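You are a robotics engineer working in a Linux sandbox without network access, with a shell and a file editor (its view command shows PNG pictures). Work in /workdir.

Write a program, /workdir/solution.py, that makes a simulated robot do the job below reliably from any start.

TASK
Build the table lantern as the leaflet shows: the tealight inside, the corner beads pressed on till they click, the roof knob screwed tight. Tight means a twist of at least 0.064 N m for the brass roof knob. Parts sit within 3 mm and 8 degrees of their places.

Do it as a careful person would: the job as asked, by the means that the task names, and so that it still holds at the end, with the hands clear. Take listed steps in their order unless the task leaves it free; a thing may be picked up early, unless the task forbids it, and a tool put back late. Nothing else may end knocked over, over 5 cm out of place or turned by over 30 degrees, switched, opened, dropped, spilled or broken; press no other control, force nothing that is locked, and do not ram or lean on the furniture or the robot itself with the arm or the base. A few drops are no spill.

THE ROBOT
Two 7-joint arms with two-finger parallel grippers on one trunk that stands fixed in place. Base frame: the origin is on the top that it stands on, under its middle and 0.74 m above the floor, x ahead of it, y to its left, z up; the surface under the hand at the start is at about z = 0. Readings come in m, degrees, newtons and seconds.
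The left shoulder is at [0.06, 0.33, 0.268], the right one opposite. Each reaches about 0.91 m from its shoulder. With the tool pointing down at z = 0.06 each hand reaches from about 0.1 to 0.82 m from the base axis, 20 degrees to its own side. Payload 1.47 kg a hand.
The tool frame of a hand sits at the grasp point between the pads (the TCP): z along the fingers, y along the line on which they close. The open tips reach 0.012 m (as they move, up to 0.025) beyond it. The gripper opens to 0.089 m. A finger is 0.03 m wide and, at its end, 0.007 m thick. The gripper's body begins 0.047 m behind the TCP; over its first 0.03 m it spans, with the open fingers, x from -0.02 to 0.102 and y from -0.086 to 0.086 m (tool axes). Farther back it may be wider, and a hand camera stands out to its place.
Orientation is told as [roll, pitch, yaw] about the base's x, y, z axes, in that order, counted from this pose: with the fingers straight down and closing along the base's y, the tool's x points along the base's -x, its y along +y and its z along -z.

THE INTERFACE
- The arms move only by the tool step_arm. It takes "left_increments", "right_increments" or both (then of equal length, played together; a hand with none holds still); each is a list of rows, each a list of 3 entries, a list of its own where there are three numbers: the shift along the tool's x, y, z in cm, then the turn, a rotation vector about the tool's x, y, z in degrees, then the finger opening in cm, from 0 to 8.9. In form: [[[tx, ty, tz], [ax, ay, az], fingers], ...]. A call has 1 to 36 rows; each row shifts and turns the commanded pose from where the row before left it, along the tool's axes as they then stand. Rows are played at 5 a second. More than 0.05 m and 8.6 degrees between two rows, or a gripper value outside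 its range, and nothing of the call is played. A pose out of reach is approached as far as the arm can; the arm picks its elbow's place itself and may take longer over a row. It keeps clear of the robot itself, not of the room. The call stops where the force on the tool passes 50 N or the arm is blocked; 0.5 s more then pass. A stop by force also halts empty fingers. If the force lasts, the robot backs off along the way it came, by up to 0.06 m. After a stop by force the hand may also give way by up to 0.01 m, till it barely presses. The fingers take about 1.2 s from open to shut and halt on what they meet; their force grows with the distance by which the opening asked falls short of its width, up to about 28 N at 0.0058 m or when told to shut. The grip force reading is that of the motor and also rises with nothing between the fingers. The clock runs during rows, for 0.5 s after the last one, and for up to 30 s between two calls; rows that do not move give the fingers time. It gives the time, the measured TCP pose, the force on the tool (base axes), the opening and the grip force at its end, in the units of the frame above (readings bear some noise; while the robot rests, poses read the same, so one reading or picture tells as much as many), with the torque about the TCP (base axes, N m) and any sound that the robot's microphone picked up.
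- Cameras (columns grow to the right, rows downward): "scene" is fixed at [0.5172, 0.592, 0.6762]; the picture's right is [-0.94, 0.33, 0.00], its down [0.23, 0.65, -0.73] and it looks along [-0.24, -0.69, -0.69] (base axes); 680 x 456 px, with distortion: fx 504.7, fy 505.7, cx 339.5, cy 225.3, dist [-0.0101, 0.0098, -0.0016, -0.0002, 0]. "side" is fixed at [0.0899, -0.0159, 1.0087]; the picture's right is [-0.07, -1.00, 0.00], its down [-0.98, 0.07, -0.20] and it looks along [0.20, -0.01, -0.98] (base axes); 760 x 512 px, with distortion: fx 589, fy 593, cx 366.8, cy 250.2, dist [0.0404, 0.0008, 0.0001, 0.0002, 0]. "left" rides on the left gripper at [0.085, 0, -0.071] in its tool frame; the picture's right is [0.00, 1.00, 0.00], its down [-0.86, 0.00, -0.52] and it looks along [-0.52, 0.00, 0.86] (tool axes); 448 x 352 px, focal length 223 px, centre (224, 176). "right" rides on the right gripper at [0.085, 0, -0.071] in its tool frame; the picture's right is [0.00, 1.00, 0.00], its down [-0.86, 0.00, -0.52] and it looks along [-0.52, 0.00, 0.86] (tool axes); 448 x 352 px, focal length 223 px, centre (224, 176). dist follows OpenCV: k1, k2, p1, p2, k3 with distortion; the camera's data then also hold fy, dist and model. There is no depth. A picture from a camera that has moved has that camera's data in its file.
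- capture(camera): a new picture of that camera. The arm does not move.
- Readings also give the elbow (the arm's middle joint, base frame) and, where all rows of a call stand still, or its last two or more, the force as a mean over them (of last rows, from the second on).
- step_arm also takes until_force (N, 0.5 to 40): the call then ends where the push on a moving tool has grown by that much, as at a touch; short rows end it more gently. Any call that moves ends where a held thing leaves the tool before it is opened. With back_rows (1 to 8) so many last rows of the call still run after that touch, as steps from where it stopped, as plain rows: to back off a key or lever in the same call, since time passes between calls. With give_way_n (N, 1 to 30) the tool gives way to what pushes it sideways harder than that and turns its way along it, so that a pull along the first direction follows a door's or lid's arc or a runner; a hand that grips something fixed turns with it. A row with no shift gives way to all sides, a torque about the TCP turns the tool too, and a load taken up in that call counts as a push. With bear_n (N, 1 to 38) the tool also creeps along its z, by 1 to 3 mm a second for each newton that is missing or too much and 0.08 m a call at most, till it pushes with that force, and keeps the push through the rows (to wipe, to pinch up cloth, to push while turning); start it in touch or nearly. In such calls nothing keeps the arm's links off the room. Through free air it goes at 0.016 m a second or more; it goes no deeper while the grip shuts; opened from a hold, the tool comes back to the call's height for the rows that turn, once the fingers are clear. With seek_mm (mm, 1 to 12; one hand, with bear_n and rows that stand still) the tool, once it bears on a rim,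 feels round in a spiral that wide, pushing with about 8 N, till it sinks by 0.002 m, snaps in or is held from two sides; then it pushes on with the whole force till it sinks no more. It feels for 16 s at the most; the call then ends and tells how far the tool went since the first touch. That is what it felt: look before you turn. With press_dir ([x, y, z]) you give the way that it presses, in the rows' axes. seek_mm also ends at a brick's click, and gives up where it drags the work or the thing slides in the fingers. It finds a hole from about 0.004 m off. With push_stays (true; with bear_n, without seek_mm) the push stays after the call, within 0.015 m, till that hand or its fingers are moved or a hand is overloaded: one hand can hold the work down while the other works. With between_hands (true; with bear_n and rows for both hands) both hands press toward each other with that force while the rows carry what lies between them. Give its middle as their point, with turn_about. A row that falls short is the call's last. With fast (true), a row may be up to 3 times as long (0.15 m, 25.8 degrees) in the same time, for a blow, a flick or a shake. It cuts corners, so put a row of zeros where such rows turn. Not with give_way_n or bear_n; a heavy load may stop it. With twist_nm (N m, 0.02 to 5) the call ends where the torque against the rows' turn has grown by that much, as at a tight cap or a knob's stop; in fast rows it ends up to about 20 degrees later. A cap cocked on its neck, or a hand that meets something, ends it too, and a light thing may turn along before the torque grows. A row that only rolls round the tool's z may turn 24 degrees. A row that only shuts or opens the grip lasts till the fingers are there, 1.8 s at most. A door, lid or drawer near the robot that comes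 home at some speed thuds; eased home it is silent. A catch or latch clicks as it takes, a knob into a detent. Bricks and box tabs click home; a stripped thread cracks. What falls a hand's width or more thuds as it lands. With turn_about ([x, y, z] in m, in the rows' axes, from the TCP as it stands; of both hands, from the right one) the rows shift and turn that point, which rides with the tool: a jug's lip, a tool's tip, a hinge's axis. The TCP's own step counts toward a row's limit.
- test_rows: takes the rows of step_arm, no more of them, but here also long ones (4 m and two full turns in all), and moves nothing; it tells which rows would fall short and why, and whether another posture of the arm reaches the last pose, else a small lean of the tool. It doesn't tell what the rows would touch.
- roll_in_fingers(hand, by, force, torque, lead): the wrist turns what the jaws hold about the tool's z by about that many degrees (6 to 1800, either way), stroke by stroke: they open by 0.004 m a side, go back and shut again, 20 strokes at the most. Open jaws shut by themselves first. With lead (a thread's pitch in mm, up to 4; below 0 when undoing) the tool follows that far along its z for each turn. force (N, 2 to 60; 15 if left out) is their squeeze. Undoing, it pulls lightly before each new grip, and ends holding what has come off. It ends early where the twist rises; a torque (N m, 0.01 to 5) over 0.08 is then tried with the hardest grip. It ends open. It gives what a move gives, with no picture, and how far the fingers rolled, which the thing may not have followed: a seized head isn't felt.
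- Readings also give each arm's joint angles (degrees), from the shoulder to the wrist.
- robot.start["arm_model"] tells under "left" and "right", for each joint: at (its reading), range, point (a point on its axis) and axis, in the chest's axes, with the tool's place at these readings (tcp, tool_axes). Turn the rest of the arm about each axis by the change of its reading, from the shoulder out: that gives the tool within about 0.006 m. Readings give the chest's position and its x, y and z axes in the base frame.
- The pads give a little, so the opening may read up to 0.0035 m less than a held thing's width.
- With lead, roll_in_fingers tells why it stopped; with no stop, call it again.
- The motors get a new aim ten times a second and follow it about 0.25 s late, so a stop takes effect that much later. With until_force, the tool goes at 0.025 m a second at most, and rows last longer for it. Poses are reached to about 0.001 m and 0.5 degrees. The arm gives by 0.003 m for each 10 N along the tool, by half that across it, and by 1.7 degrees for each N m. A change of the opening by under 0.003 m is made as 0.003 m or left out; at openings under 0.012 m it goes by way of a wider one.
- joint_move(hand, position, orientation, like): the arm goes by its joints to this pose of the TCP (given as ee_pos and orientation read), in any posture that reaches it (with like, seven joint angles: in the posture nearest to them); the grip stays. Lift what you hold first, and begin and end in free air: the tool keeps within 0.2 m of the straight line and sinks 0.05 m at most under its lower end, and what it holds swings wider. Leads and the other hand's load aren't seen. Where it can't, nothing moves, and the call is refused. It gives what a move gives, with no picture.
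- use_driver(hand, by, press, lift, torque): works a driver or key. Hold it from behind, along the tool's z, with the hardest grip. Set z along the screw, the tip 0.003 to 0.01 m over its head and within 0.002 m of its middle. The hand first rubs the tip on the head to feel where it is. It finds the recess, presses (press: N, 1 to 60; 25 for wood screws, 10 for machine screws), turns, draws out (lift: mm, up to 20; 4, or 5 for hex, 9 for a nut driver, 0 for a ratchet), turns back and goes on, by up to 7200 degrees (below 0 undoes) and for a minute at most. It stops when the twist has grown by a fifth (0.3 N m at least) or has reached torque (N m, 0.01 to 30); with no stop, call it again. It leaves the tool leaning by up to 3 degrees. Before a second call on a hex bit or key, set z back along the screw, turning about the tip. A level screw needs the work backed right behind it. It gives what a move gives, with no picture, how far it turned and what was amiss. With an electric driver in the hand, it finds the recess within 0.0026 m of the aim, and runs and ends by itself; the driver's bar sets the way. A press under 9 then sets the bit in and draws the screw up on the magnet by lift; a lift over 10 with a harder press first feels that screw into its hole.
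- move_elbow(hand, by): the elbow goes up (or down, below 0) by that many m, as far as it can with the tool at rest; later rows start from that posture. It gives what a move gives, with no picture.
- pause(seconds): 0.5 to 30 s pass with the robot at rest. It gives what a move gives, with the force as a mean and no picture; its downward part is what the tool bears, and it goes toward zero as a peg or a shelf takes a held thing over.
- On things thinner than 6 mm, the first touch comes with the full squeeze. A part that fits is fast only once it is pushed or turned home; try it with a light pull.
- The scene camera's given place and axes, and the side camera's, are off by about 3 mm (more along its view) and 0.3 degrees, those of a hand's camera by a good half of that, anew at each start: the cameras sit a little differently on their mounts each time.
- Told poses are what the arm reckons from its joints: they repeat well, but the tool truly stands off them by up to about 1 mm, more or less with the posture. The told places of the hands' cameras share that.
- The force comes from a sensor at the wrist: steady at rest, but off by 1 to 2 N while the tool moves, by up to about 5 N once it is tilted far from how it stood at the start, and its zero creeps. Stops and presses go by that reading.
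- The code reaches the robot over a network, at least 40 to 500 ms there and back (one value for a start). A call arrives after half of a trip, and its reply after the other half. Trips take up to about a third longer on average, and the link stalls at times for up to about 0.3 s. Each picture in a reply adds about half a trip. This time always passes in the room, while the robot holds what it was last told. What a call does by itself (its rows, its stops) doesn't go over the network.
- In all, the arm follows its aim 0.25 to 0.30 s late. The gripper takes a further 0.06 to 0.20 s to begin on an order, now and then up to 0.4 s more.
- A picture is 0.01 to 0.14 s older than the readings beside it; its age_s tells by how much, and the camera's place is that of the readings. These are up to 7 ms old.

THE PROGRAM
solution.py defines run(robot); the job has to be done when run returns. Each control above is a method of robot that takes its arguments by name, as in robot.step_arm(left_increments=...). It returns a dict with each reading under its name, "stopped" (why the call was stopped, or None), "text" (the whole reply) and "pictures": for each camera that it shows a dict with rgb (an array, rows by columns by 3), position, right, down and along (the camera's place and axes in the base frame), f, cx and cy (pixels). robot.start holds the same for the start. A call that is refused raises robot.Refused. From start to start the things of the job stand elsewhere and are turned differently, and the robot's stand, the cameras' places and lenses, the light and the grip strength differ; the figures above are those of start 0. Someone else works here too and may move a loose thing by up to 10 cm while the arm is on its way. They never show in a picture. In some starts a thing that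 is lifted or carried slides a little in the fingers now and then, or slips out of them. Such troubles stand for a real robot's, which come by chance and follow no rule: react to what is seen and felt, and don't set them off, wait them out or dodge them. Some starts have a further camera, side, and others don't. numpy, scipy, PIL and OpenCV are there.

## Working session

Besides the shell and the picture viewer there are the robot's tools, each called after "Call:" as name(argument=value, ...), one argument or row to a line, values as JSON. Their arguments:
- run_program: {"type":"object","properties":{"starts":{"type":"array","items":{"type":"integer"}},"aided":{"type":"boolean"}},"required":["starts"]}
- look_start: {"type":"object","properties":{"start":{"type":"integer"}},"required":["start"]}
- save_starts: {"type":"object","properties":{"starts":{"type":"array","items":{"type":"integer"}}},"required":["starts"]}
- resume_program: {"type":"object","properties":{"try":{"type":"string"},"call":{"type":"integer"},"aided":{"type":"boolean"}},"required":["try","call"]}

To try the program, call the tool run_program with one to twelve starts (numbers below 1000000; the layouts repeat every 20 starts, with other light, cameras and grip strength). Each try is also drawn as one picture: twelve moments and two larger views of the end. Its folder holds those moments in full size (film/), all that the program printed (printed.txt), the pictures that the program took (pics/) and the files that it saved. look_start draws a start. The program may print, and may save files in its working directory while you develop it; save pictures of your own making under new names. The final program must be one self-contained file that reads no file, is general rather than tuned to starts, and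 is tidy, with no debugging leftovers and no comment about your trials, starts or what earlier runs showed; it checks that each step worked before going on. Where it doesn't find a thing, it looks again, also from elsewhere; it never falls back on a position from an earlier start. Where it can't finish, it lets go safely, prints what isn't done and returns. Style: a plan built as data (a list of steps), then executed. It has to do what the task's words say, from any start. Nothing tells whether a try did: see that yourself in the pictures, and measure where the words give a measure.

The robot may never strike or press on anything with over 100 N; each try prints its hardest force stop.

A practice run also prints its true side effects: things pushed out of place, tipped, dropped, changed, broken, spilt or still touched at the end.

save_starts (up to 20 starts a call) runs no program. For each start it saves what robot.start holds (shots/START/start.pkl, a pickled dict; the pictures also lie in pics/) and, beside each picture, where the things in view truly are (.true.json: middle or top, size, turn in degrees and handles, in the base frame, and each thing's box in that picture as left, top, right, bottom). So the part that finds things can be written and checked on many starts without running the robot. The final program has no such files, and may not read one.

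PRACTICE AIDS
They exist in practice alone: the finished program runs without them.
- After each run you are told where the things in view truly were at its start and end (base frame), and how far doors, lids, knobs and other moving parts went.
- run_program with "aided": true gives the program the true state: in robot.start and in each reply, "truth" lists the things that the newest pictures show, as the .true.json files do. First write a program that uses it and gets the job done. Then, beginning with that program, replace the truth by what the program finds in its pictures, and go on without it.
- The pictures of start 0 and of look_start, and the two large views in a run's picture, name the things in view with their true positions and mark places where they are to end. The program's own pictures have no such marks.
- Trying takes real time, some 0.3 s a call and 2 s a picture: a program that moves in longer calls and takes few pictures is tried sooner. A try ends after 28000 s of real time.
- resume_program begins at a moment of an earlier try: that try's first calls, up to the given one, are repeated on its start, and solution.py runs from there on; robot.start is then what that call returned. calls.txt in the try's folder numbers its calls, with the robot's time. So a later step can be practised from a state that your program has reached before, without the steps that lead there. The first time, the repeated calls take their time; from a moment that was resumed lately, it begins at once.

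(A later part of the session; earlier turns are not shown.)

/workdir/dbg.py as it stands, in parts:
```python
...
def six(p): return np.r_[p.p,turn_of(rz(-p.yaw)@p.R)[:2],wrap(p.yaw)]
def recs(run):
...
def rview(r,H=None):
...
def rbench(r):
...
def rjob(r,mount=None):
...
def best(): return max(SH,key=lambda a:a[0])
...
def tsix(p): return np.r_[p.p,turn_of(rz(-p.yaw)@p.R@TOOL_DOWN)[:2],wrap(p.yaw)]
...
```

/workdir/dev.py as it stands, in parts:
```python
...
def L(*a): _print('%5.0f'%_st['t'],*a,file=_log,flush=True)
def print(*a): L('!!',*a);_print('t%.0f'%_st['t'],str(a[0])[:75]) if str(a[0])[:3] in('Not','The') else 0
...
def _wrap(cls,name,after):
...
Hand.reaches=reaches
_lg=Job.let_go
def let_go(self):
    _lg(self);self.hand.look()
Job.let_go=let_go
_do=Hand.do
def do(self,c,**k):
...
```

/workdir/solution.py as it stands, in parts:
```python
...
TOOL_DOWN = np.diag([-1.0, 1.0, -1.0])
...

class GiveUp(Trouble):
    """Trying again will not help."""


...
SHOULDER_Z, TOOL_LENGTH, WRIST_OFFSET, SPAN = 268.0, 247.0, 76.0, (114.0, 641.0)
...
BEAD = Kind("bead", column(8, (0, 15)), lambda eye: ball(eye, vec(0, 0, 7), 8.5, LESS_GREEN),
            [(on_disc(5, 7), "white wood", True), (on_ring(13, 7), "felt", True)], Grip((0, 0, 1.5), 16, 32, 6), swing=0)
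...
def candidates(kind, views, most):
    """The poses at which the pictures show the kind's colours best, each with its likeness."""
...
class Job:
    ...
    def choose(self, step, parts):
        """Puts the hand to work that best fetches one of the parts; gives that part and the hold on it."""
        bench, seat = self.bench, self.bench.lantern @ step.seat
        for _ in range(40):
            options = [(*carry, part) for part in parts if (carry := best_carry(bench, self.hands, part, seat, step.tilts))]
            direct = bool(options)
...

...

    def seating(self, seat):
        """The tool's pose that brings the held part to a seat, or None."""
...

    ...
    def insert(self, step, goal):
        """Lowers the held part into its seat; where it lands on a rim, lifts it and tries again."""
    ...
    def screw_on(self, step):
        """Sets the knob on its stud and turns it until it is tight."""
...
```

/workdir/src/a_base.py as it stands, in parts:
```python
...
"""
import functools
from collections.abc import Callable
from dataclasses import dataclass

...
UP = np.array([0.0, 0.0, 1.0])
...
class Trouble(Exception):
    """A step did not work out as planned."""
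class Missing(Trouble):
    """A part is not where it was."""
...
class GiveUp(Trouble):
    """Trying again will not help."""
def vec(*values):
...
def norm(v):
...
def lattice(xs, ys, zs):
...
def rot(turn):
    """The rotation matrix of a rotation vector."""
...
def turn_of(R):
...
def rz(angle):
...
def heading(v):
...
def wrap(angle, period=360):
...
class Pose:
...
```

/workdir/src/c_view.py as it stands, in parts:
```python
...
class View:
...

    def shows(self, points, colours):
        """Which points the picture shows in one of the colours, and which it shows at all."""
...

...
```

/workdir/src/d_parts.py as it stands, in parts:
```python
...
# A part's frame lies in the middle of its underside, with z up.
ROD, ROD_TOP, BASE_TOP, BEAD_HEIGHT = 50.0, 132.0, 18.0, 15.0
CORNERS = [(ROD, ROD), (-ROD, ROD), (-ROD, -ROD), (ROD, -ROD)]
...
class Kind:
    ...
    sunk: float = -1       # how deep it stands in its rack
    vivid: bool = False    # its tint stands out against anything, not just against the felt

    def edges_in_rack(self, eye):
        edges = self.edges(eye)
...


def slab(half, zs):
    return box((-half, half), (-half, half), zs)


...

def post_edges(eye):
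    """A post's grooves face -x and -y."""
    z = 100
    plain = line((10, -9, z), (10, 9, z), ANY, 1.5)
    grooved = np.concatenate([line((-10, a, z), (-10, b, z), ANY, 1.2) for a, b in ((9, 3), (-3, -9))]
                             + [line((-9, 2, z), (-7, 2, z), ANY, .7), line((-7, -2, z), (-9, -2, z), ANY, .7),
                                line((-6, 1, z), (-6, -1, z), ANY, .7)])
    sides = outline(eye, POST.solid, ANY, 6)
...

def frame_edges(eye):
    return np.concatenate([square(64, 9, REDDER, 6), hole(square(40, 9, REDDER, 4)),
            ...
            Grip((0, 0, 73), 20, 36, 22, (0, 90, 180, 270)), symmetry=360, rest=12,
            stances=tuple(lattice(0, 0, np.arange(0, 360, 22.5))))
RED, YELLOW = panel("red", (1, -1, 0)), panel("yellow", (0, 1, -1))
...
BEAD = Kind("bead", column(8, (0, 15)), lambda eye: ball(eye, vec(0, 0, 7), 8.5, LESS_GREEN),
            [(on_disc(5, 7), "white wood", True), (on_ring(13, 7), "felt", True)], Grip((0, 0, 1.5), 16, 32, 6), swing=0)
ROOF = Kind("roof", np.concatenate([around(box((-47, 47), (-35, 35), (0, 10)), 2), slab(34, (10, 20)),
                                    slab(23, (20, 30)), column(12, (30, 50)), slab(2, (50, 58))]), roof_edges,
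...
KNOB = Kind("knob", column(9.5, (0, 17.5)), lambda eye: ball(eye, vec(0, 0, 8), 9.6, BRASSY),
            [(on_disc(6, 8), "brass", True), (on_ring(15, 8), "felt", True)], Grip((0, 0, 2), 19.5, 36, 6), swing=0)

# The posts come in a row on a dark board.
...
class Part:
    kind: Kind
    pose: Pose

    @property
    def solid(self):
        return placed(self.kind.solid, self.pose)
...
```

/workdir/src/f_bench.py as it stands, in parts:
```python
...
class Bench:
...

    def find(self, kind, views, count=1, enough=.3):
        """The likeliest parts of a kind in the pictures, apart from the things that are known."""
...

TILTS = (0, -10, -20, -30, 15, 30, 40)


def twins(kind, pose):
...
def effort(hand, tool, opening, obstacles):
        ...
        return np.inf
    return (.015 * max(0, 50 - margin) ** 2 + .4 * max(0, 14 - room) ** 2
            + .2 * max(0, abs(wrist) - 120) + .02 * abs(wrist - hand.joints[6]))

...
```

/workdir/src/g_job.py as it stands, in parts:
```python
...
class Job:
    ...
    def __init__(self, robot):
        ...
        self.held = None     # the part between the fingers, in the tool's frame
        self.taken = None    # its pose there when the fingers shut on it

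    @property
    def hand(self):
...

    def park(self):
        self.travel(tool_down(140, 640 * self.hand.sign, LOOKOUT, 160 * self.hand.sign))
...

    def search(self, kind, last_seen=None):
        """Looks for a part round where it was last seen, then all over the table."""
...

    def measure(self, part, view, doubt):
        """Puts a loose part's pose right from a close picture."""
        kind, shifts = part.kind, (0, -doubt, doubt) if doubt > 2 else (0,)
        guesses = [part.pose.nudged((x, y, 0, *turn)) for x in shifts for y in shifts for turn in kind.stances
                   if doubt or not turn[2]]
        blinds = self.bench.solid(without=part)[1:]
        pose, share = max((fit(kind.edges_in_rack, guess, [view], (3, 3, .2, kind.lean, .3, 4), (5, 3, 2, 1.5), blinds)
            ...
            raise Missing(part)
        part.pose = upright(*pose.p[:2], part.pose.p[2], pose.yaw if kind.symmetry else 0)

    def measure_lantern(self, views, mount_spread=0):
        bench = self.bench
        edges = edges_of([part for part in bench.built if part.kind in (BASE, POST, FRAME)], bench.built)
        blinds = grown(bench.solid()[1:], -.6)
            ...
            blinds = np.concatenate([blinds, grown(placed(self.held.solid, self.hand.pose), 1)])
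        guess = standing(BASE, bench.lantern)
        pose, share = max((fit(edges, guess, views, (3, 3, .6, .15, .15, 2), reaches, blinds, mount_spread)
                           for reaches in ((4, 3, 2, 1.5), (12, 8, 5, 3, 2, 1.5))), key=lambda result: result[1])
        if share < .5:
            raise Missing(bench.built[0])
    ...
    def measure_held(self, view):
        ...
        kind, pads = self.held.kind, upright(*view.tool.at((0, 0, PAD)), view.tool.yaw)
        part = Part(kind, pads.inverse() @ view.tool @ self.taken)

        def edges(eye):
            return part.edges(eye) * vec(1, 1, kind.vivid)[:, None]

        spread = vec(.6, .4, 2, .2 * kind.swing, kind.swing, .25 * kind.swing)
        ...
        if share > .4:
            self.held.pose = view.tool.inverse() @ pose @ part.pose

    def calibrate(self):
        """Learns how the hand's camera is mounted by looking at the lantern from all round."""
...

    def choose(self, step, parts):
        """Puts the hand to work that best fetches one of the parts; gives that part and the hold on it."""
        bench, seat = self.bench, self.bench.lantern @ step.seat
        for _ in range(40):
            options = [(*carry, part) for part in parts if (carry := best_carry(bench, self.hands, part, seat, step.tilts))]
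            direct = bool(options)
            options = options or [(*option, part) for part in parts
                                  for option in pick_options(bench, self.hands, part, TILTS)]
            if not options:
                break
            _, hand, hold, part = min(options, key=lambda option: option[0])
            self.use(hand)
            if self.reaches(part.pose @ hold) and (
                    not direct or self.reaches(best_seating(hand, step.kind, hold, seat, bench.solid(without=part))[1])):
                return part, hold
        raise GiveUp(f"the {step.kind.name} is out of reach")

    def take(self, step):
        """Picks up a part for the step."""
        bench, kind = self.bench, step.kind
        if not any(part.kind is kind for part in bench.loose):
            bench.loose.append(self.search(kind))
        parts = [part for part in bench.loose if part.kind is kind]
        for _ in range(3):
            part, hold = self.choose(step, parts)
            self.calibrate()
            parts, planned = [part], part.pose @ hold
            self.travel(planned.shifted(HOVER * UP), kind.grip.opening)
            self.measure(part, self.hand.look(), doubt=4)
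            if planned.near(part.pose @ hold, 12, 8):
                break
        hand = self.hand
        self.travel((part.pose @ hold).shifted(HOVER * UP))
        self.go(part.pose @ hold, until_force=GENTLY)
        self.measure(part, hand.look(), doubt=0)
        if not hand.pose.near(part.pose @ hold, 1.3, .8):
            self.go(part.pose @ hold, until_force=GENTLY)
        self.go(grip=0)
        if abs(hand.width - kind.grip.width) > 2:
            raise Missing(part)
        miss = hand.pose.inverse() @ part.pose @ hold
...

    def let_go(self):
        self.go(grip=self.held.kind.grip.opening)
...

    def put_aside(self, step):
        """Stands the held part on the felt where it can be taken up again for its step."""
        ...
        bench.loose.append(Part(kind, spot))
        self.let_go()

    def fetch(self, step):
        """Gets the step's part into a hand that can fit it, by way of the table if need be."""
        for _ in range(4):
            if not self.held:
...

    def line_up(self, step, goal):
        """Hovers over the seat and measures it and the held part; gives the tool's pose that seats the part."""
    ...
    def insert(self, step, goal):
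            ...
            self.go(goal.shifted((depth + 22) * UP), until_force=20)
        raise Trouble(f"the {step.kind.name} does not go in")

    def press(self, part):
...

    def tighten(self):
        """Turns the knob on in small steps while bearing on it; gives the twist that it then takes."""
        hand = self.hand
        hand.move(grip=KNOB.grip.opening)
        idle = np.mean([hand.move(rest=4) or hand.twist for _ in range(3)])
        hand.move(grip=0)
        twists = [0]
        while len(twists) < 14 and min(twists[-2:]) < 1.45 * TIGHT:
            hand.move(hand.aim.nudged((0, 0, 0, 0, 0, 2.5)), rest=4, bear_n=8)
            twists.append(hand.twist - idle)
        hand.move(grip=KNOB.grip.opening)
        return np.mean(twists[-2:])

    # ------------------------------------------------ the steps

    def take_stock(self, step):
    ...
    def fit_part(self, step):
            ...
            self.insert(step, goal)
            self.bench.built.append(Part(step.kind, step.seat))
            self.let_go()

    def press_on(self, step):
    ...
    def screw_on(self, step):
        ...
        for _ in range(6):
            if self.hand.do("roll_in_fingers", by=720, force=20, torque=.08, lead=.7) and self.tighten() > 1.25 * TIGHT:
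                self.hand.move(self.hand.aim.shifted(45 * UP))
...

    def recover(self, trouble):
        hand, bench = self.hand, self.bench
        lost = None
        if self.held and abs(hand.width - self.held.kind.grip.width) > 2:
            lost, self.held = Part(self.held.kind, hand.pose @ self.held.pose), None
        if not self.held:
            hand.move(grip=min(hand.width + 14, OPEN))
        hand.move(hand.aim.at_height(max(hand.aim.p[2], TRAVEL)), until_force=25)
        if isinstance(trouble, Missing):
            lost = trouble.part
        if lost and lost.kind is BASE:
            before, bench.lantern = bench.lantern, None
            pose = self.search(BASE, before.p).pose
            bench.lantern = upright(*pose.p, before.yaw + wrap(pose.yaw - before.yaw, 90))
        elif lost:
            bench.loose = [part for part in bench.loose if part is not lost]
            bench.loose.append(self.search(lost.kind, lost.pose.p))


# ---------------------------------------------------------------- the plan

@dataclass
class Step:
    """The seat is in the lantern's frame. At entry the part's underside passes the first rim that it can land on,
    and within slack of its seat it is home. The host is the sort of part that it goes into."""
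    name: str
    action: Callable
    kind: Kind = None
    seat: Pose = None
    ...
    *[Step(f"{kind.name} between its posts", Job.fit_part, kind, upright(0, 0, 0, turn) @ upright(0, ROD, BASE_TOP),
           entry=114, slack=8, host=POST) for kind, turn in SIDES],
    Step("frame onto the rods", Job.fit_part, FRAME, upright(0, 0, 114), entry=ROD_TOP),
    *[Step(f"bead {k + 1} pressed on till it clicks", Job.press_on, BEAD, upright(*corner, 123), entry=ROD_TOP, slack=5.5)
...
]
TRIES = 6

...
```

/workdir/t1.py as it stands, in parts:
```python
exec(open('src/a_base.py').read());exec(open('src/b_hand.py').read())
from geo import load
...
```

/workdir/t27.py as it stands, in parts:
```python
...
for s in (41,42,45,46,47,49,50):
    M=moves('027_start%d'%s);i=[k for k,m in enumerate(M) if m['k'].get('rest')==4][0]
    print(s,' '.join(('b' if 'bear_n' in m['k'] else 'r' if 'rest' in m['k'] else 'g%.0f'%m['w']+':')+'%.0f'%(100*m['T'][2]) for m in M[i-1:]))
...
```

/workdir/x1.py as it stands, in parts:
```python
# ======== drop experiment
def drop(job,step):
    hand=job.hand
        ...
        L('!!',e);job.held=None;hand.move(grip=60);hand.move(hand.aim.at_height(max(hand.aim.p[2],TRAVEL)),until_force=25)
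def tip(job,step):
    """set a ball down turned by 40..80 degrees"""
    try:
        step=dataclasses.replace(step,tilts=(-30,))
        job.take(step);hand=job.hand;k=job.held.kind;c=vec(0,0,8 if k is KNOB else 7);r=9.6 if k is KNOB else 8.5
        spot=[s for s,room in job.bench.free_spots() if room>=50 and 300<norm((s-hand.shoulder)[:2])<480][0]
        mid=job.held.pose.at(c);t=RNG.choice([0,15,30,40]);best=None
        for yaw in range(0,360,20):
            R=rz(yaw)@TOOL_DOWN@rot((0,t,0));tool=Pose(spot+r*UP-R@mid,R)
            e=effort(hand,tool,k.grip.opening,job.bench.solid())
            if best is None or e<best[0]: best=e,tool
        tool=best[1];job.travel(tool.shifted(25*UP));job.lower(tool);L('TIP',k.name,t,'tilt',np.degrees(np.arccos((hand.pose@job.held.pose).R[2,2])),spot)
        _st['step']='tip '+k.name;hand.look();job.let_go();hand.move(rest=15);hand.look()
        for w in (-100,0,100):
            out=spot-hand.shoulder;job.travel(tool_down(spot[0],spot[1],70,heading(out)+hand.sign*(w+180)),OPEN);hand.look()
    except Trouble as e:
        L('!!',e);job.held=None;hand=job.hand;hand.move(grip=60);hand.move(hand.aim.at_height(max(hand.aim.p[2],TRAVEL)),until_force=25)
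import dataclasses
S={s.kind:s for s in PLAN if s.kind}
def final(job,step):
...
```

```bash
cd /workdir && python - <<'E'
def sub(f,a,b,n=1):
    s=open(f).read(); assert s.count(a)>=1,(f,a); open(f,'w').write(s.replace(a,b,n))
def between(f,a,b,new):
    s=open(f).read(); i=s.index(a); j=s.index(b,i); open(f,'w').write(s[:i]+new+s[j:])
D='src/d_parts.py';G='src/g_job.py';F='src/f_bench.py';C='src/c_view.py';E_='src/e_find.py'
between(D,'def post_edges','def frame_edges','''def post_edges(eye):
    top = np.concatenate([line((10, a, 100), (10, b, 100), ANY, 1.2) for a, b in ((-9, -3), (3, 9))])
    sides = outline(eye, POST.solid, ANY, 6)
    return np.concatenate([around(top), hole(ring((0, 0, 100), 2.4, REDDER, 16)), sides[sides[:, 0, 2] < 99.9]])


''')
sub(D,"stances=tuple(lattice(0, 0, np.arange(0, 360, 22.5))))","stances=tuple(lattice(0, 0, (0, 22.5, 45, 67.5))))")
sub(D,'''    vivid: bool = False    # its tint stands out against anything, not just against the felt
''','''    vivid: bool = False    # its tint stands out against anything, not just against the felt
    radius: float = 0      # of a ball, which stands on a flat that has the hole in it
''')
sub(D,"Grip((0, 0, 1.5), 16, 32, 6), swing=0)","Grip((0, 0, 1.5), 16, 32, 6),\n            swing=0, radius=8.5)")
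sub(D,"Grip((0, 0, 2), 19.5, 36, 6), swing=0)","Grip((0, 0, 2), 19.5, 36, 6),\n            swing=0, radius=9.6)")
sub(D,'''    kind: Kind
    pose: Pose

''','''    kind: Kind
    pose: Pose
    tumbled: bool = False    # it may be the wrong way up

''')
sub(C,'''    def shows(self''','''    def samples(self, points):
        """The picture's red, green and blue at rows of points."""
        return cv2.remap(self.image, self.pixels(points).astype(np.float32), None, cv2.INTER_LINEAR)

    def shows(self''')
open(E_,'a').write('''

def groove_turn(view, post):
    """The quarter turn that makes a post's -x and -y the sides that show a notch in its top."""
    side = np.vstack([lattice((-8.6, -7), (-.9, .9), 100), lattice(-7.5, (-5.5, 5.5), 100)])
    colours = view.samples(post.at([side @ rz(turn).T for turn in (0, 90, 180, 270)]))
    plain = colours[:, 4:].mean(1, keepdims=True)
    notch = np.sort(np.linalg.norm(colours[:, :4] - plain, axis=2))[:, 2:].mean(1) / np.linalg.norm(plain, axis=(1, 2))
    return 90 * np.argmax(notch + np.roll(notch, -1))


HOLE_AXES = np.array([rz(bearing) @ rot((0, tilt, 0)) for tilt in range(0, 121, 8) for bearing in range(0, 360, 8)])


def hole_signs(view, part):
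    """For each way that a ball's hole can face, how dark a spot the picture has there and how well it sees it."""
    flat = part.kind.radius - 1.5
    middle = part.pose.p + flat * UP
    light = view.samples(middle + np.vstack([on_ring(.8, flat, 4), on_ring(4, flat, 8)]) @ HOLE_AXES.swapaxes(1, 2))
    light = light.sum(2) + 30
    facing = HOLE_AXES[:, :, 2] @ (view.camera.p - middle) / norm(view.camera.p - middle)
    return 1 - light[:, :4].mean(1) / np.sort(light[:, 4:])[:, 1], np.clip(3 * facing - .9, 0, 1)
''')
sub(F,'''    def find(self''','''    def lantern_edges(self, eye):
        edges = edges_of([part for part in self.built if part.kind in (BASE, POST, FRAME)], self.built)(eye)
        return edges[~hidden(edges[:, 0], eye, grown(solid_of(self.built), -.6))]

    def find(self''')
sub(F,'''    return (.015 * max(0, 50 - margin) ** 2 + .4 * max(0, 14 - room) ** 2
''','''    from_other_arm = norm((tool.p - hand.shoulder * (1, -1, 1))[:2])
    return (.015 * max(0, 50 - margin) ** 2 + .4 * max(0, 14 - room) ** 2 + max(0, 250 - from_other_arm)
''')
open(F,'a').write('''

def best_stroke(bench, hand, part, hole_way):
    """Where the finger tips start and end that roll a ball till its hole is underneath; None if there is no room."""
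    radius, obstacles, strokes = part.kind.radius, bench.solid(without=part), []
    above_middle = radius * np.sqrt(1 - RAILS ** 2 / 4)
    for bearing in range(0, 360, 15):
        ahead, across = rz(bearing).T[:2]
        angle = np.arctan2(hole_way @ ahead, -hole_way[2]) % (2 * np.pi)
        track = part.pose.p + np.linspace(radius + 6, (angle + 2) * radius, 6)[:, None] * ahead + 3 * UP
        if angle < 3.4 and abs(hole_way @ across) < .25 and not inside(track, grown(obstacles[1:], radius)).any():
            start = part.pose.p - angle * above_middle / 2 * ahead + (radius + above_middle + tip_reach(RAILS * radius)) * UP
            end = start + angle * (radius + above_middle) * ahead
            for yaw in (bearing, bearing + 180):
                tools = [tool_down(*place, yaw) for place in (start, end)]
                cost = sum(effort(hand, tool, RAILS * radius, obstacles) for tool in tools)
                strokes.append((cost + 60 * abs(hole_way @ across) + 4 * bench.cluttered(track).sum(), tools))
    cost, tools = min(strokes + [(np.inf, None)], key=lambda stroke: stroke[0])
    return tools if cost < np.inf else None


def clearing_shift(bench, hands, parts):
    """The least shift of the lantern over bare felt that lets a hand get at one of the parts, or None."""
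    trial = copy.copy(bench)
    others, stand = grown(np.concatenate([FIXTURES[1:], solid_of(bench.loose)]), 3), bench.solid()[1:]
    for distance in (25, 45, 70, 100):
        options = []
        for bearing in range(0, 360, 30):
            shift = rz(bearing) @ (distance, 0, 0)
            swept = np.vstack([bench.lantern.at(on_square(72, 3, 8)) + share * shift for share in (.3, .6, 1)])
            fresh = swept[~inside(swept, grown(stand, 25))]
            trial.lantern = bench.lantern.shifted(shift)
            if not inside(swept, others).any() and bench.cluttered(fresh).sum() < 3:
                options += [(cost, shift) for part in parts for cost, *_ in pick_options(trial, hands, part, TILTS)[:1]]
        cost, shift = min(options + [(np.inf, None)], key=lambda option: option[0])
        if cost < 25 + distance:
            return shift
    return shift
''')
sub(F,'TILTS = (0, -10, -20, -30, 15, 30, 40)\n','TILTS = (0, -10, -20, -30, 15, 30, 40)\nRAILS = 1.3    # the gap between finger tips that roll a ball, in its radii\n')
sub('src/a_base.py','import functools\n','import copy\nimport functools\nimport itertools\n')
sub('src/a_base.py','from dataclasses import dataclass','from dataclasses import dataclass, replace')

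sub(G,'''        self.taken = None    # its pose there when the fingers shut on it
''','''        self.taken = None    # its pose there when the fingers shut on it
        self.origin = None   # where it stood
''')
sub(G,'''    def park(self):''','''    def rise(self):
        """Goes up to the height of travel, by a step aside where the other arm is in the way."""
        hand = self.hand
        top, aside = hand.aim.at_height(max(hand.aim.p[2], TRAVEL)), vec(25, 25 * hand.sign, 0)
        hand.move(top, until_force=25)
        if hand.pose.p[2] < top.p[2] - 10:
            hand.move(hand.aim.shifted(aside), top.shifted(aside), until_force=GUARD)

    def park(self):''')
sub(G,'''        guesses = [part.pose.nudged((x, y, 0, *turn)) for x in shifts for y in shifts for turn in kind.stances
                   if doubt or not turn[2]]
''','''        guesses = [part.pose.nudged((x, y, 0, *turn)) for x in shifts for y in shifts for turn in kind.stances]
''')
sub(G,'''        part.pose = upright(*pose.p[:2], part.pose.p[2], pose.yaw if kind.symmetry else 0)
''','''        yaw = pose.yaw + (groove_turn(view, pose) if kind is POST else 0)
        part.pose = upright(*pose.p[:2], part.pose.p[2], yaw if kind.symmetry else 0)

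    def find_hole(self, part):
        """Looks at a ball from all round; gives the way that its hole faces, or None if it is underneath."""
        hand, dark, seen = self.hand, 0, 0
        for wrist in (-130, -45, 45, 130):
            over = tool_down(*part.pose.p[:2], 0, heading(part.pose.p - hand.shoulder) + hand.sign * (wrist + 180))
            poses = [over.nudged((back, 0, -height, 0, 0, 0)) for back, height in ((60, 80), (60, 130), (0, 130), (0, 180))]
            for pose in [pose for pose in poses if effort(hand, pose, OPEN, self.bench.solid()) < 30][:1]:
                self.travel(pose, OPEN)
                view = hand.look()
                if view.sees(part.pose.at([(0, 0, 8)]), self.bench.solid(without=part)[1:]).all():
                    self.measure(part, view, doubt=4)
                    darkness, weight = hole_signs(view, part)
                    dark, seen = dark + darkness * weight, seen + weight
        score = dark / np.maximum(seen, 1)
        return HOLE_AXES[np.argmax(score), :, 2] if np.max(score) > .2 else None
''')
between(G,'''        edges = edges_of([part for part in bench.built if part.kind in (BASE''','''        guess = standing''','''        held = [Part(self.held.kind, self.hand.pose @ self.held.pose)] if self.held else []
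        blinds = np.concatenate([FIXTURES[1:], solid_of(bench.loose), grown(solid_of(held), 1)])
''')
sub(G,"max((fit(edges, guess, views,","max((fit(bench.lantern_edges, guess, views,")
sub(G,'''    def calibrate(self):''','''    def check_seat(self, step):
        """Looks whether the part that was just let go is in its place, if need be from high above as well."""
        bench, kind = self.bench, step.kind
        seat, blinds = bench.lantern @ step.seat, grown(bench.solid()[1:], -.6)
        for view in itertools.chain([self.hand.look()], self.look_over(seat.p)):
            if fit(kind.edges_anywhere, seat, [view], (1, 1, .5, .3, .3, 1.5), blinds=blinds)[1] > .5:
                return
        raise Missing(Part(kind, seat))

    def calibrate(self):''')
sub(D,'''

def slab(''','''
    def edges_anywhere(self, eye):
        return self.edges(eye) * vec(1, 1, self.vivid)[:, None]


def slab(''')
sub(G,'''            return part.edges(eye) * vec(1, 1, kind.vivid)[:, None]
''','''            return placed(kind.edges_anywhere(part.inverse().at(eye)), part)
''')
sub(G,"        part = Part(kind, pads.inverse() @ view.tool @ self.taken)\n","        part = pads.inverse() @ view.tool @ self.taken\n")
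sub(G,"view.tool.inverse() @ pose @ part.pose","view.tool.inverse() @ pose @ part")

between(G,'    def choose(self','    def let_go(self','''    def choose(self, step, parts):
        """Puts the hand to work that best fetches one of the parts; gives that part and the hold on it."""
        bench = self.bench
        for _ in range(40):
            seat = bench.lantern @ step.seat
            options = [(*carry, part) for part in parts if (carry := best_carry(bench, self.hands, part, seat, step.tilts))]
            direct = bool(options)
            options = options or [(*option, part) for part in parts
                                  for option in pick_options(bench, self.hands, part, TILTS)]
            if not options:
                self.make_room(parts)
                continue
            _, hand, hold, part = min(options, key=lambda option: option[0])
            self.use(hand)
            if self.reaches(part.pose @ hold) and (
                    not direct or self.reaches(best_seating(hand, step.kind, hold, seat, bench.solid(without=part))[1])):
                return part, hold
        raise GiveUp(f"the {step.kind.name} is out of reach")

    def make_room(self, parts):
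        """Slides the lantern aside, by a part on its top, to get at parts that lie too close to it."""
        bench, options = self.bench, []
        self.survey()
        shift = clearing_shift(bench, self.hands, parts)
        for handle in [part for part in bench.built if part.kind in (POST, FRAME, ROOF) and shift is not None]:
            rest = placed(solid_of([part for part in bench.built if part is not handle]), bench.lantern)
            for hand, hold in itertools.product(self.hands, holds(handle.kind, (0,))):
                tool, grip = bench.lantern @ handle.pose @ hold, handle.kind.grip
                cost = (effort(hand, tool, grip.opening, rest) + 20 * abs(tool.R[:, 0] @ shift) / norm(shift)
                        + effort(hand, tool.shifted(shift), grip.opening, np.concatenate([FIXTURES, solid_of(bench.loose)])))
                options += [(cost, hand, handle, hold)] if cost < np.inf else []
        if not options:
            raise GiveUp(f"the {parts[0].kind.name} is out of reach")
        _, hand, handle, hold = min(options, key=lambda option: option[0])
        self.use(hand)
        self.calibrate()
        self.travel((bench.lantern @ handle.pose @ hold).shifted(50 * UP), handle.kind.grip.opening)
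        self.measure_lantern([hand.look()])
        self.go(bench.lantern @ handle.pose @ hold, until_force=GENTLY)
        self.go(grip=0)
        start = hand.pose
        hand.move(hand.aim.shifted(shift), until_force=15)
        bench.lantern = bench.lantern.shifted((hand.pose.p - start.p) * (1, 1, 0))
        self.go(grip=handle.kind.grip.opening)
        self.go(hand.aim.shifted(50 * UP), until_force=GUARD)
        self.measure_lantern([hand.look()])

    def roll_upright(self, part):
        """Rolls a ball under the finger tips, as between two rails, for as long as its hole shows and there is room."""
        hand = self.hand
        for _ in range(5):
            hole_way = self.find_hole(part)
            part.tumbled = hole_way is not None
            stroke = part.tumbled and best_stroke(self.bench, hand, part, hole_way)
            if not stroke:
                return
            start, end = stroke
            self.travel(start.shifted(15 * UP), RAILS * part.kind.radius)
            hand.move(start.shifted(-4 * UP), until_force=GENTLY, shift=4.5)
            hand.move(end.at_height(hand.aim.p[2]), bear_n=GENTLY, shift=3)
            self.go(hand.aim.shifted(30 * UP))
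            part.pose = part.pose.shifted(.57 * (end.p - start.p))

    def take(self, step):
        """Picks up a part for the step."""
        bench, kind = self.bench, step.kind
        if not any(part.kind is kind for part in bench.loose):
            bench.loose.append(self.search(kind))
        parts = [part for part in bench.loose if part.kind is kind]
        for attempt in range(4):
            part, hold = self.choose(step, parts)
            self.calibrate()
            parts, planned = [part], part.pose @ hold
            if part.tumbled and kind.radius and not attempt:
                self.roll_upright(part)
            self.travel((part.pose @ hold).shifted(HOVER * UP), kind.grip.opening)
            self.measure(part, self.hand.look(), doubt=4)
            if planned.near(part.pose @ hold, 12, 8):
                break
        hand = self.hand
        self.travel((part.pose @ hold).shifted(HOVER * UP))
        self.go(part.pose @ hold, until_force=GENTLY)
        self.measure(part, hand.look(), doubt=0)
        hold = max(holds(kind, TILTS), key=lambda hold: np.sum(hand.pose.R * (part.pose @ hold).R)
                   - norm(hand.pose.p - (part.pose @ hold).p) / 100)
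        if not hand.pose.near(part.pose @ hold, 1.3, .8):
            self.go(part.pose @ hold, until_force=GENTLY)
        self.go(grip=0)
        if abs(hand.width - kind.grip.width) > 2:
            raise Missing(part)
        miss = hand.pose.inverse() @ part.pose @ hold
        self.taken = Pose(miss.p * (1, 0, 1), rot(turn_of(miss.R) * (0, 1, 0))) @ hold.inverse()
        self.held, self.origin = Part(kind, self.taken, part.tumbled and kind.radius > 0), part.pose
        bench.loose.remove(part)
        self.go(hand.aim.shifted(25 * UP), until_force=20)

''')
between(G,'    def put_aside(self','    def line_up(self','''    def set_down(self, spot):
        """Stands the held part at a pose on the table."""
        self.travel((spot @ self.held.pose.inverse()).shifted(30 * UP))
        self.measure_held(self.hand.look())
        goal = spot @ self.held.pose.inverse()
        self.travel(goal.shifted(15 * UP))
        self.lower(goal)
        self.bench.loose.append(Part(self.held.kind, spot, self.held.tumbled))
        self.let_go()

    def put_aside(self, step):
        """Stands the held part where it can be taken up again for its step; a panel only stands in its slot."""
        bench, kind, options = self.bench, self.held.kind, []
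        if kind.sunk > 0:
            return self.set_down(self.origin)
        radius = np.linalg.norm(corners(kind.solid[0])[:, :2], axis=1).max()
        for spot, room in bench.free_spots()[:150:3]:
            there = Part(kind, upright(*spot[:2], 0, (self.hand.pose @ self.held.pose).yaw))
            cost, goal = best_seating(self.hand, kind, self.held.pose.inverse(), there.pose, bench.solid())
            if room > radius + 10 and cost < 30 and len(options) < 5 and self.reaches(goal):
                carry = best_carry(bench, self.hands, there, bench.lantern @ step.seat, step.tilts)
                options += [(cost + carry[0], goal)] if carry else []
        if not options:
            raise GiveUp(f"there is no room to put the {kind.name} down")
        self.set_down(min(options, key=lambda option: option[0])[1] @ self.held.pose)

    def fetch(self, step):
        """Gets the step's part into a hand that can fit it, by way of the table if need be."""
        for _ in range(4):
            if not self.held:
                self.take(step)
            while (goal := self.seating(self.bench.lantern @ step.seat)) and tilt_of(goal) < max(np.abs(step.tilts)) + 8:
                if self.held.tumbled:
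                    break
                if self.reaches(goal):
                    return goal
            self.put_aside(step)
        raise Trouble(f"found no grip on the {step.kind.name} that gets it to its place")

''')
sub(G,'''        raise Trouble(f"the {step.kind.name} does not go in")
''','''        self.held.tumbled = True
        raise Trouble(f"the {step.kind.name} does not go in")
''')
between(G,'    def tighten(self','    # ------------------------------------------------ the steps','''    def tighten(self):
        """Turns the knob on in small steps while bearing on it; gives the most twist that it has held."""
        hand = self.hand
        hand.move(grip=KNOB.grip.opening, rest=4)
        idle, most = hand.twist, 0
        hand.move(grip=0)
        for _ in range(10):
            hand.move(hand.aim.nudged((0, 0, 0, 0, 0, 2.5)), rest=4, bear_n=GENTLY)
            most = max(most, hand.twist - idle)
            if most > 1.45 * TIGHT:
                break
        hand.move(grip=KNOB.grip.opening)
        return most

''')
sub(G,'''            self.bench.built.append(Part(step.kind, step.seat))
            self.let_go()
''','''            self.let_go()
            if not step.kind.radius:
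                self.check_seat(step)
            self.bench.built.append(Part(step.kind, step.seat))
''')
sub(G,"self.tighten() > 1.25 * TIGHT","self.tighten() > 1.3 * TIGHT")
between(G,'    def recover(self','# ---------------------------------------------------------------- the plan','''    def recover(self, trouble):
        """Gets the hand clear and finds what has been dropped or moved."""
        hand, bench = self.hand, self.bench
        lost = trouble.part if isinstance(trouble, Missing) else None
        if self.held and hand.width < self.held.kind.grip.width - 2:
            lost, self.held = Part(self.held.kind, hand.pose @ self.held.pose), None
        if not self.held:
            hand.move(grip=min(hand.width + 14, OPEN))
        self.rise()
        if lost and lost.kind is BASE:
            before, bench.lantern = bench.lantern, None
            pose = self.search(replace(BASE, edges=bench.lantern_edges), before.p).pose
            bench.lantern = upright(*pose.p, before.yaw + wrap(pose.yaw - before.yaw, 90))
        elif lost:
            bench.loose = [part for part in bench.loose if part is not lost]
            bench.loose.append(replace(self.search(lost.kind, lost.pose.p), tumbled=True))

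    def leave_off(self):
        """Puts back what the hand holds and draws the hand away."""
        if self.held and self.hand.width > self.held.kind.grip.width - 2:
            self.set_down(self.origin)
        self.held = None
        self.hand.move(grip=min(self.hand.width + 14, OPEN))
        self.rise()
        self.park()


''')
s=open(G).read();i=s.index('TRIES = 6')
open(G,'w').write(s[:i]+'''TRIES = 8


def attempt(job, step, failures):
    """Does a step, and again after each trouble; tells whether it is done."""
    trouble = None
    for _ in range(TRIES):
        try:
            if trouble:
                job.recover(trouble)
            step.action(job, step)
            return True
        except failures as error:
            print(f"{step.name}: {error}")
            trouble = error
            if isinstance(error, GiveUp):
                break
    return False


def run(robot):
    job, failures = Job(robot), (Trouble, robot.Refused)
    for number, step in enumerate(PLAN):
        if not attempt(job, step, failures):
            print("Not done: " + "; ".join(step.name for step in PLAN[number:]))
            attempt(job, Step("let go", lambda job, step: job.leave_off()), failures)
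            return
    print("The lantern is built.")
''')
E
sed -n '/def fit_part/,/def stand_back/p' src/g_job.py
```

```text
    def fit_part(self, step):
        if not self.seated(step):
            goal = self.fetch(step)
            self.hand.heard = ""
            self.insert(step, goal)
            self.let_go()
            if not step.kind.radius:
                self.check_seat(step)
            self.bench.built.append(Part(step.kind, step.seat))

    def press_on(self, step):
        self.fit_part(step)
        if "snap" not in self.hand.heard:
            self.measure_lantern([self.hand.look()])
            self.press(self.seated(step))

    def screw_on(self, step):
        """Sets the knob on its stud and turns it until it is tight."""
        if not self.seated(step):
            self.insert(step, self.fetch(step))
            self.bench.built.append(Part(step.kind, step.seat))
            self.held = None
        for _ in range(6):
            if self.hand.do("roll_in_fingers", by=720, force=20, torque=.08, lead=.7) and self.tighten() > 1.3 * TIGHT:
                self.hand.move(self.hand.aim.shifted(45 * UP))
                return
        raise GiveUp("the knob does not get tight")

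    def stand_back(self, step):
```

```bash
cd /workdir && cat > ed.py <<'E'
A,B,C,D,E_,F,G=['/workdir/src/%s.py'%n for n in 'a_base b_hand c_view d_parts e_find f_bench g_job'.split()]
def sub(f,a,b,n=1):
    s=open(f).read(); assert s.count(a)>=1,(f,a); open(f,'w').write(s.replace(a,b,n))
def between(f,a,b,new):
    s=open(f).read(); i=s.index(a); j=s.index(b,i); open(f,'w').write(s[:i]+new+s[j:])
E
python - <<'E'
from ed import *
sub(A,'''class GiveUp(''','''class Crowded(Trouble):
    """No hand can get at any of some parts."""

    def __init__(self, parts):
        super().__init__(f"the {parts[0].kind.name} is out of reach")
        self.parts = parts


class GiveUp(''')
sub(G,'''                self.make_room(parts)
                continue
''','''                break
''')
sub(G,'''        bench = self.bench
        for _ in range(40):
            seat = bench.lantern @ step.seat
''','''        bench, seat = self.bench, self.bench.lantern @ step.seat
        for _ in range(40):
''')
sub(G,'''        raise GiveUp(f"the {step.kind.name} is out of reach")
''','''        raise Crowded(parts)
''')
sub(G,'''raise GiveUp(f"the {parts[0].kind.name} is out of reach")''','''raise GiveUp("moving the lantern does not bring it within reach")''')
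sub(G,'''tumbled=True))
''','''tumbled=True))
        elif isinstance(trouble, Crowded):
            self.make_room(trouble.parts)
''')
sub(G,'''            self.let_go()
            if not step.kind.radius:
                self.check_seat(step)
            self.bench.built.append(Part(step.kind, step.seat))
''','''            self.bench.built.append(Part(step.kind, step.seat))
            self.let_go()
            if not step.kind.radius:
                self.check_seat()
''')
between(G,'    def check_seat','    def calibrate','''    def check_seat(self):
        """Looks whether the part that was built in last is in its place, if need be from high above as well."""
        bench, kind = self.bench, self.bench.built[-1].kind
        seat = bench.lantern @ bench.built[-1].pose
        blinds = grown(placed(solid_of(bench.built[:-1]), bench.lantern), -.6)
        for view in itertools.chain([self.hand.look()], self.look_over(seat.p)):
            if fit(kind.edges_anywhere, seat, [view], (1, 1, .5, .3, .3, 1.5), blinds=blinds)[1] > .5:
                return
        bench.built.pop()
        raise Missing(Part(kind, seat))

''')
between(G,'    def seating(self','    def set_down','''    def seating(self, step):
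        """The tool's pose that brings the held part to its seat, or None."""
        bench = self.bench
        cost, goal = best_seating(self.hand, step.kind, self.held.pose.inverse(), bench.lantern @ step.seat, bench.solid())
        return goal if cost < np.inf and tilt_of(goal) < max(np.abs(step.tilts)) + 8 else None

''')
sub(G,'''            while (goal := self.seating(self.bench.lantern @ step.seat)) and tilt_of(goal) < max(np.abs(step.tilts)) + 8:
                if self.held.tumbled:
                    break
''','''            while not self.held.tumbled and (goal := self.seating(step)):
''')
between(G,'    def screw_on','    def stand_back','''    def screw_on(self, step):
        """Sets the knob on its stud and turns it until it is tight."""
        self.insert(step, self.fetch(step))
        hand, self.held = self.hand, None
        for _ in range(6):
            if hand.do("roll_in_fingers", by=720, force=20, torque=.08, lead=.7) and self.tighten() > 1.3 * TIGHT:
                self.bench.built.append(Part(KNOB, step.seat))
                hand.move(hand.aim.shifted(45 * UP))
                return
        raise Trouble("the knob does not get tight")

''')
s=open('dev.py').read()
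s=s.replace("_lg=Job.let_go\ndef let_go(self):\n    _lg(self);self.hand.look()\nJob.let_go=let_go\n","""def a_hole(s,b,r,part):
    if b is None: return 1
    L('    hole',part.kind.name,part.pose.p[:2],r if r is None or isinstance(r,str) else 'tilt %.0f az %.0f'%(np.degrees(np.arccos(-r[2])),heading(r)))
def a_seat(s,b,r):
    if b is None: return 1
    L('    seat',np.array(_shares),r or '')
def a_room(s,b,r,parts):
    if b is None: return s.bench.lantern
    L('    room',six(b),'->',six(s.bench.lantern),r or '')
_wrap(Job,'find_hole',a_hole);_wrap(Job,'check_seat',a_seat);_wrap(Job,'make_room',a_room)
""")
open('dev.py','w').write(s)
s=open('x1.py').read()
s=s[:s.index('def drop')]+'''
def tip(job,step):
    try:
        step=replace(step,tilts=(-30,))
        job.take(step);hand=job.hand;k=job.held.kind;r=k.radius;c=vec(0,0,r-1.5)
        mid=job.held.pose.at(c);t=RNG.choice([30,40,40]);best=None
        for spot in [s for s,room in job.bench.free_spots() if room>=50 and 300<norm((s-hand.shoulder)[:2])<480][:30:3]:
          for yaw in range(0,360,30):
            R=rz(yaw)@TOOL_DOWN@rot((0,t,0));tool=Pose(spot+r*UP-R@mid,R)
            e=effort(hand,tool,k.grip.opening,job.bench.solid())
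            if best is None or e<best[0]: best=e,tool,spot
        _,tool,spot=best;job.travel(tool.shifted(25*UP));job.lower(tool);L('TIP',k.name,t,'tilt',np.degrees(np.arccos((hand.pose@job.held.pose).R[2,2])),spot)
        job.let_go();job.rise()
        part=replace(job.search(k,spot),tumbled=True);job.bench.loose.append(part)
        job.roll_upright(part);L('ROLLED',part.tumbled);job.rise()
    except Trouble as e:
        L('!!',e)
        job.recover(e);job.held=None
'''+s[s.index('import dataclasses'):]
s=s[:s.index('    pan=')]+'''    PLAN=[PLAN[0],mk(tip,BEAD),mk(tip,KNOB),mk(tip,BEAD),mk(tip,KNOB)]
    _run2(robot)
'''
open('x3.py','w').write(s)
E
cat src/[a-g]_*.py dev.py x3.py > solution.py && python -c "exec(open('solution.py').read().replace(\"open('log.txt','w')\",'None'))"
cat > t30.py <<'E'
from dbg import *
# offline: clearing shift for the out-of-reach beads; refinding a built lantern
class H(Hand):
    def __init__(s,side):
        s.side=side;s.sign=1 if side=='left' else -1;s.shoulder=vec(60,330*s.sign,SHOULDER_Z);s.barred=[];s.joints=[0]*7
for s in (44,48,51):
    R=recs('027_start%d'%s);b,_=rbench(R[-1]);b.views=[rview(r) for r in R[:5]];t=time.time()
    parts=[p for p in b.loose if p.kind is BEAD];hands=[H('right'),H('left')]
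    sh=clearing_shift(b,hands,parts);print(s,b.lantern.p,[p.pose.p for p in parts],sh,'%.1fs'%(time.time()-t))
for s in range(40,52):
    R=recs('027_start%d'%s);idx=[i for i,r in enumerate(R) if abs(r['tool'][0][2]-308)<3 and len(r['built'])>3 and norm(r['tool'][0][:2]-r['lantern'][0][:2])<190]
    for i in idx[::2][:3]:
        b,_=rbench(R[i]);L=b.lantern;b.lantern=None;V=[rview(R[j]) for j in (i,i+1)];SH.clear();k=replace(BASE,edges=b.lantern_edges)
        f=b.find(k,V,enough=0);print(s,len(b.built),'%.0f'%norm(R[i]['tool'][0][:2]-L.p[:2]),f and six(L.inverse()@f[0].pose)[[0,1,5]],[round(x[1],2) for x in candidates(k,V,2)],SH and round(best()[0],2))
E
OMP_NUM_THREADS=1 python t30.py
```

```text
44 [ 299.92 -275.8     0.12] [array([ 386.95, -272.3 ,    0.  ])] [-21.65  12.5    0.  ] 0.6s
48 [ 394.2  -199.98    0.37] [array([ 491.53, -202.03,    0.  ])] [-45.   0.   0.] 1.4s
51 [163.99  10.8    0.24] [array([ 59.36, -48.59,   0.  ])] None 2.7s
41 14 125 [  25.5  -520.36   11.52] [np.float32(0.47), np.float32(0.44)] 0.77
41 14 126 [  25.9  -519.64   12.06] [np.float32(0.46), np.float32(0.44)] 0.91
41 14 126 [ 1.25 -0.4  90.36] [np.float32(0.5), np.float32(0.44)] 0.93
51 14 70 [406.68 167.9   10.26] [np.float32(0.51), np.float32(0.4)] 0.44
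```

```bash
cd /workdir && python - <<'E'
from ed import *
between(G,'    def search(self','    def measure(self','''    def outlooks(self, last_seen=None):
        """Sets of pictures: round where a thing was last seen, then of the whole table from ever other places."""
        if last_seen is not None:
            yield list(self.look_over(last_seen))
        for variant in (1, 2, 0):
            yield self.survey(variant)

    def search(self, kind, last_seen=None):
        for views in self.outlooks(last_seen):
            for part in self.bench.find(kind, views, enough=.3 if len(views) > 2 else .45):
                return part
        raise GiveUp(f"the {kind.name} is nowhere to be seen")

    def search_lantern(self):
        """Finds the lantern anew, by its base or by its frame, not far from where it was."""
        before = self.bench.lantern
        for views in self.outlooks(before.p):
            guesses = [upright(*pose.p[:2], 0, before.yaw + wrap(pose.yaw - before.yaw, 90))
                       for kind in (BASE, replace(FRAME, rest=POST_TOP)) for pose, _ in candidates(kind, views, 6)
                       if norm((pose.p - before.p)[:2]) < 220]
            with contextlib.suppress(Missing):
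                return self.measure_lantern(views, guesses)
        raise GiveUp("the lantern is nowhere to be seen")

''')
sub(G,"    def measure_lantern(self, views, mount_spread=0):","    def measure_lantern(self, views, guesses=(), mount_spread=0):")
between(G,"        guess = standing(BASE, bench.lantern)","        if share < .5:",'''        pose, share = max((fit(bench.lantern_edges, guess, views, (3, 3, .6, .15, .15, 2), reaches, blinds, mount_spread)
                           for guess in (standing(BASE, bench.lantern), *guesses)
                           for reaches in ((4, 3, 2, 1.5), (12, 8, 5, 3, 2, 1.5))), key=lambda result: result[1])
''')
between(G,"            before, bench.lantern = bench.lantern, None","        elif lost:","            self.search_lantern()\n")
sub(A,'import copy\n','import contextlib\nimport copy\n')
sub(D,"ROD, ROD_TOP, BASE_TOP, BEAD_HEIGHT = 50.0, 132.0, 18.0, 15.0","ROD, ROD_TOP, BASE_TOP, POST_TOP, BEAD_HEIGHT = 50.0, 132.0, 18.0, 114.0, 15.0")
sub(G,"entry=114, slack=8","entry=POST_TOP, slack=8");sub(G,"upright(0, 0, 114)","upright(0, 0, POST_TOP)")
s=open('t30.py').read()
s=s[:s.index('for s in (44')]+'''
R=recs('027_start51');b,_=rbench(R[-1]);b.views=[rview(r) for r in R[:5]];parts=[p for p in b.loose if p.kind is BEAD];hands=[H('right'),H('left')]
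L=b.lantern;b.lantern=None;print([(round(c),h.side,tsix(parts[0].pose@ho).round()) for c,h,ho in pick_options(b,hands,parts[0],TILTS)[:4]])
b.lantern=L;b.cluttered=lambda p:np.zeros(len(p),bool);print(clearing_shift(b,hands,parts),[(p.kind.name,p.pose.p.round()) for p in b.loose])
for s in (41,51):
    R=recs('027_start%d'%s);idx=[i for i,r in enumerate(R) if abs(r['tool'][0][2]-308)<3 and len(r['built'])>3 and norm(r['tool'][0][:2]-r['lantern'][0][:2])<190]
    for i in idx[::2][:3]:
      for off in ((0,0),(60,-70)):
        j,v=rjob(R[i]);L=j.bench.lantern;V=[rview(R[k],v.hand) for k in (i,i+1)];j.bench.lantern=L.shifted((*off,0));j.outlooks=lambda p:[V];SH.clear()
        try: j.search_lantern();print(s,six(L.inverse()@j.bench.lantern)[[0,1,5]],sorted({round(x[0],2) for x in SH})[-4:])
        except GiveUp: print('no',best()[0])
'''
open('t30.py','w').write(s)
E
OMP_NUM_THREADS=1 python t30.py
```

```text
[(105, 'right', array([ 68., -54.,  31.,   0.,  40., -30.])), (118, 'left', array([ 68., -54.,  31.,   0.,  40., -30.]))]
[86.6 50.   0. ] [('leaflet', array([548.,   5.,   0.])), ('post rack', array([476., 201.,   0.])), ('roof', array([ 217., -226.,    0.])), ('knob', array([340.,  14.,   0.])), ('bead', array([ 59., -49.,   0.]))]
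41 [ 0.61 -0.45  0.42] [np.float64(0.2), np.float64(0.23), np.float64(0.37), np.float64(0.83)]
41 [ 0.59 -0.46  0.42] [np.float64(0.13), np.float64(0.23), np.float64(0.37), np.float64(0.83)]
41 [ 1.07 -0.35  0.47] [np.float64(0.19), np.float64(0.4), np.float64(0.41), np.float64(0.87)]
no 0.40597539543058
41 [ 0.91 -0.2   0.46] [np.float64(0.09), np.float64(0.28), np.float64(0.39), np.float64(0.89)]
41 [ 0.91 -0.2   0.46] [np.float64(0.09), np.float64(0.1), np.float64(0.39), np.float64(0.89)]
51 [-0.02 -0.2  -0.  ] [np.float64(0.24), np.float64(0.31), np.float64(0.36), np.float64(0.97)]
51 [-0.01 -0.19 -0.01] [np.float64(0.24), np.float64(0.31), np.float64(0.36), np.float64(0.97)]
```

```bash
cd /workdir && cat src/[a-g]_*.py dev.py x3.py > solution.py && python -c "exec(open('solution.py').read().replace(\"open('log.txt','w')\",'None'))"
```

```text
(no output)
```

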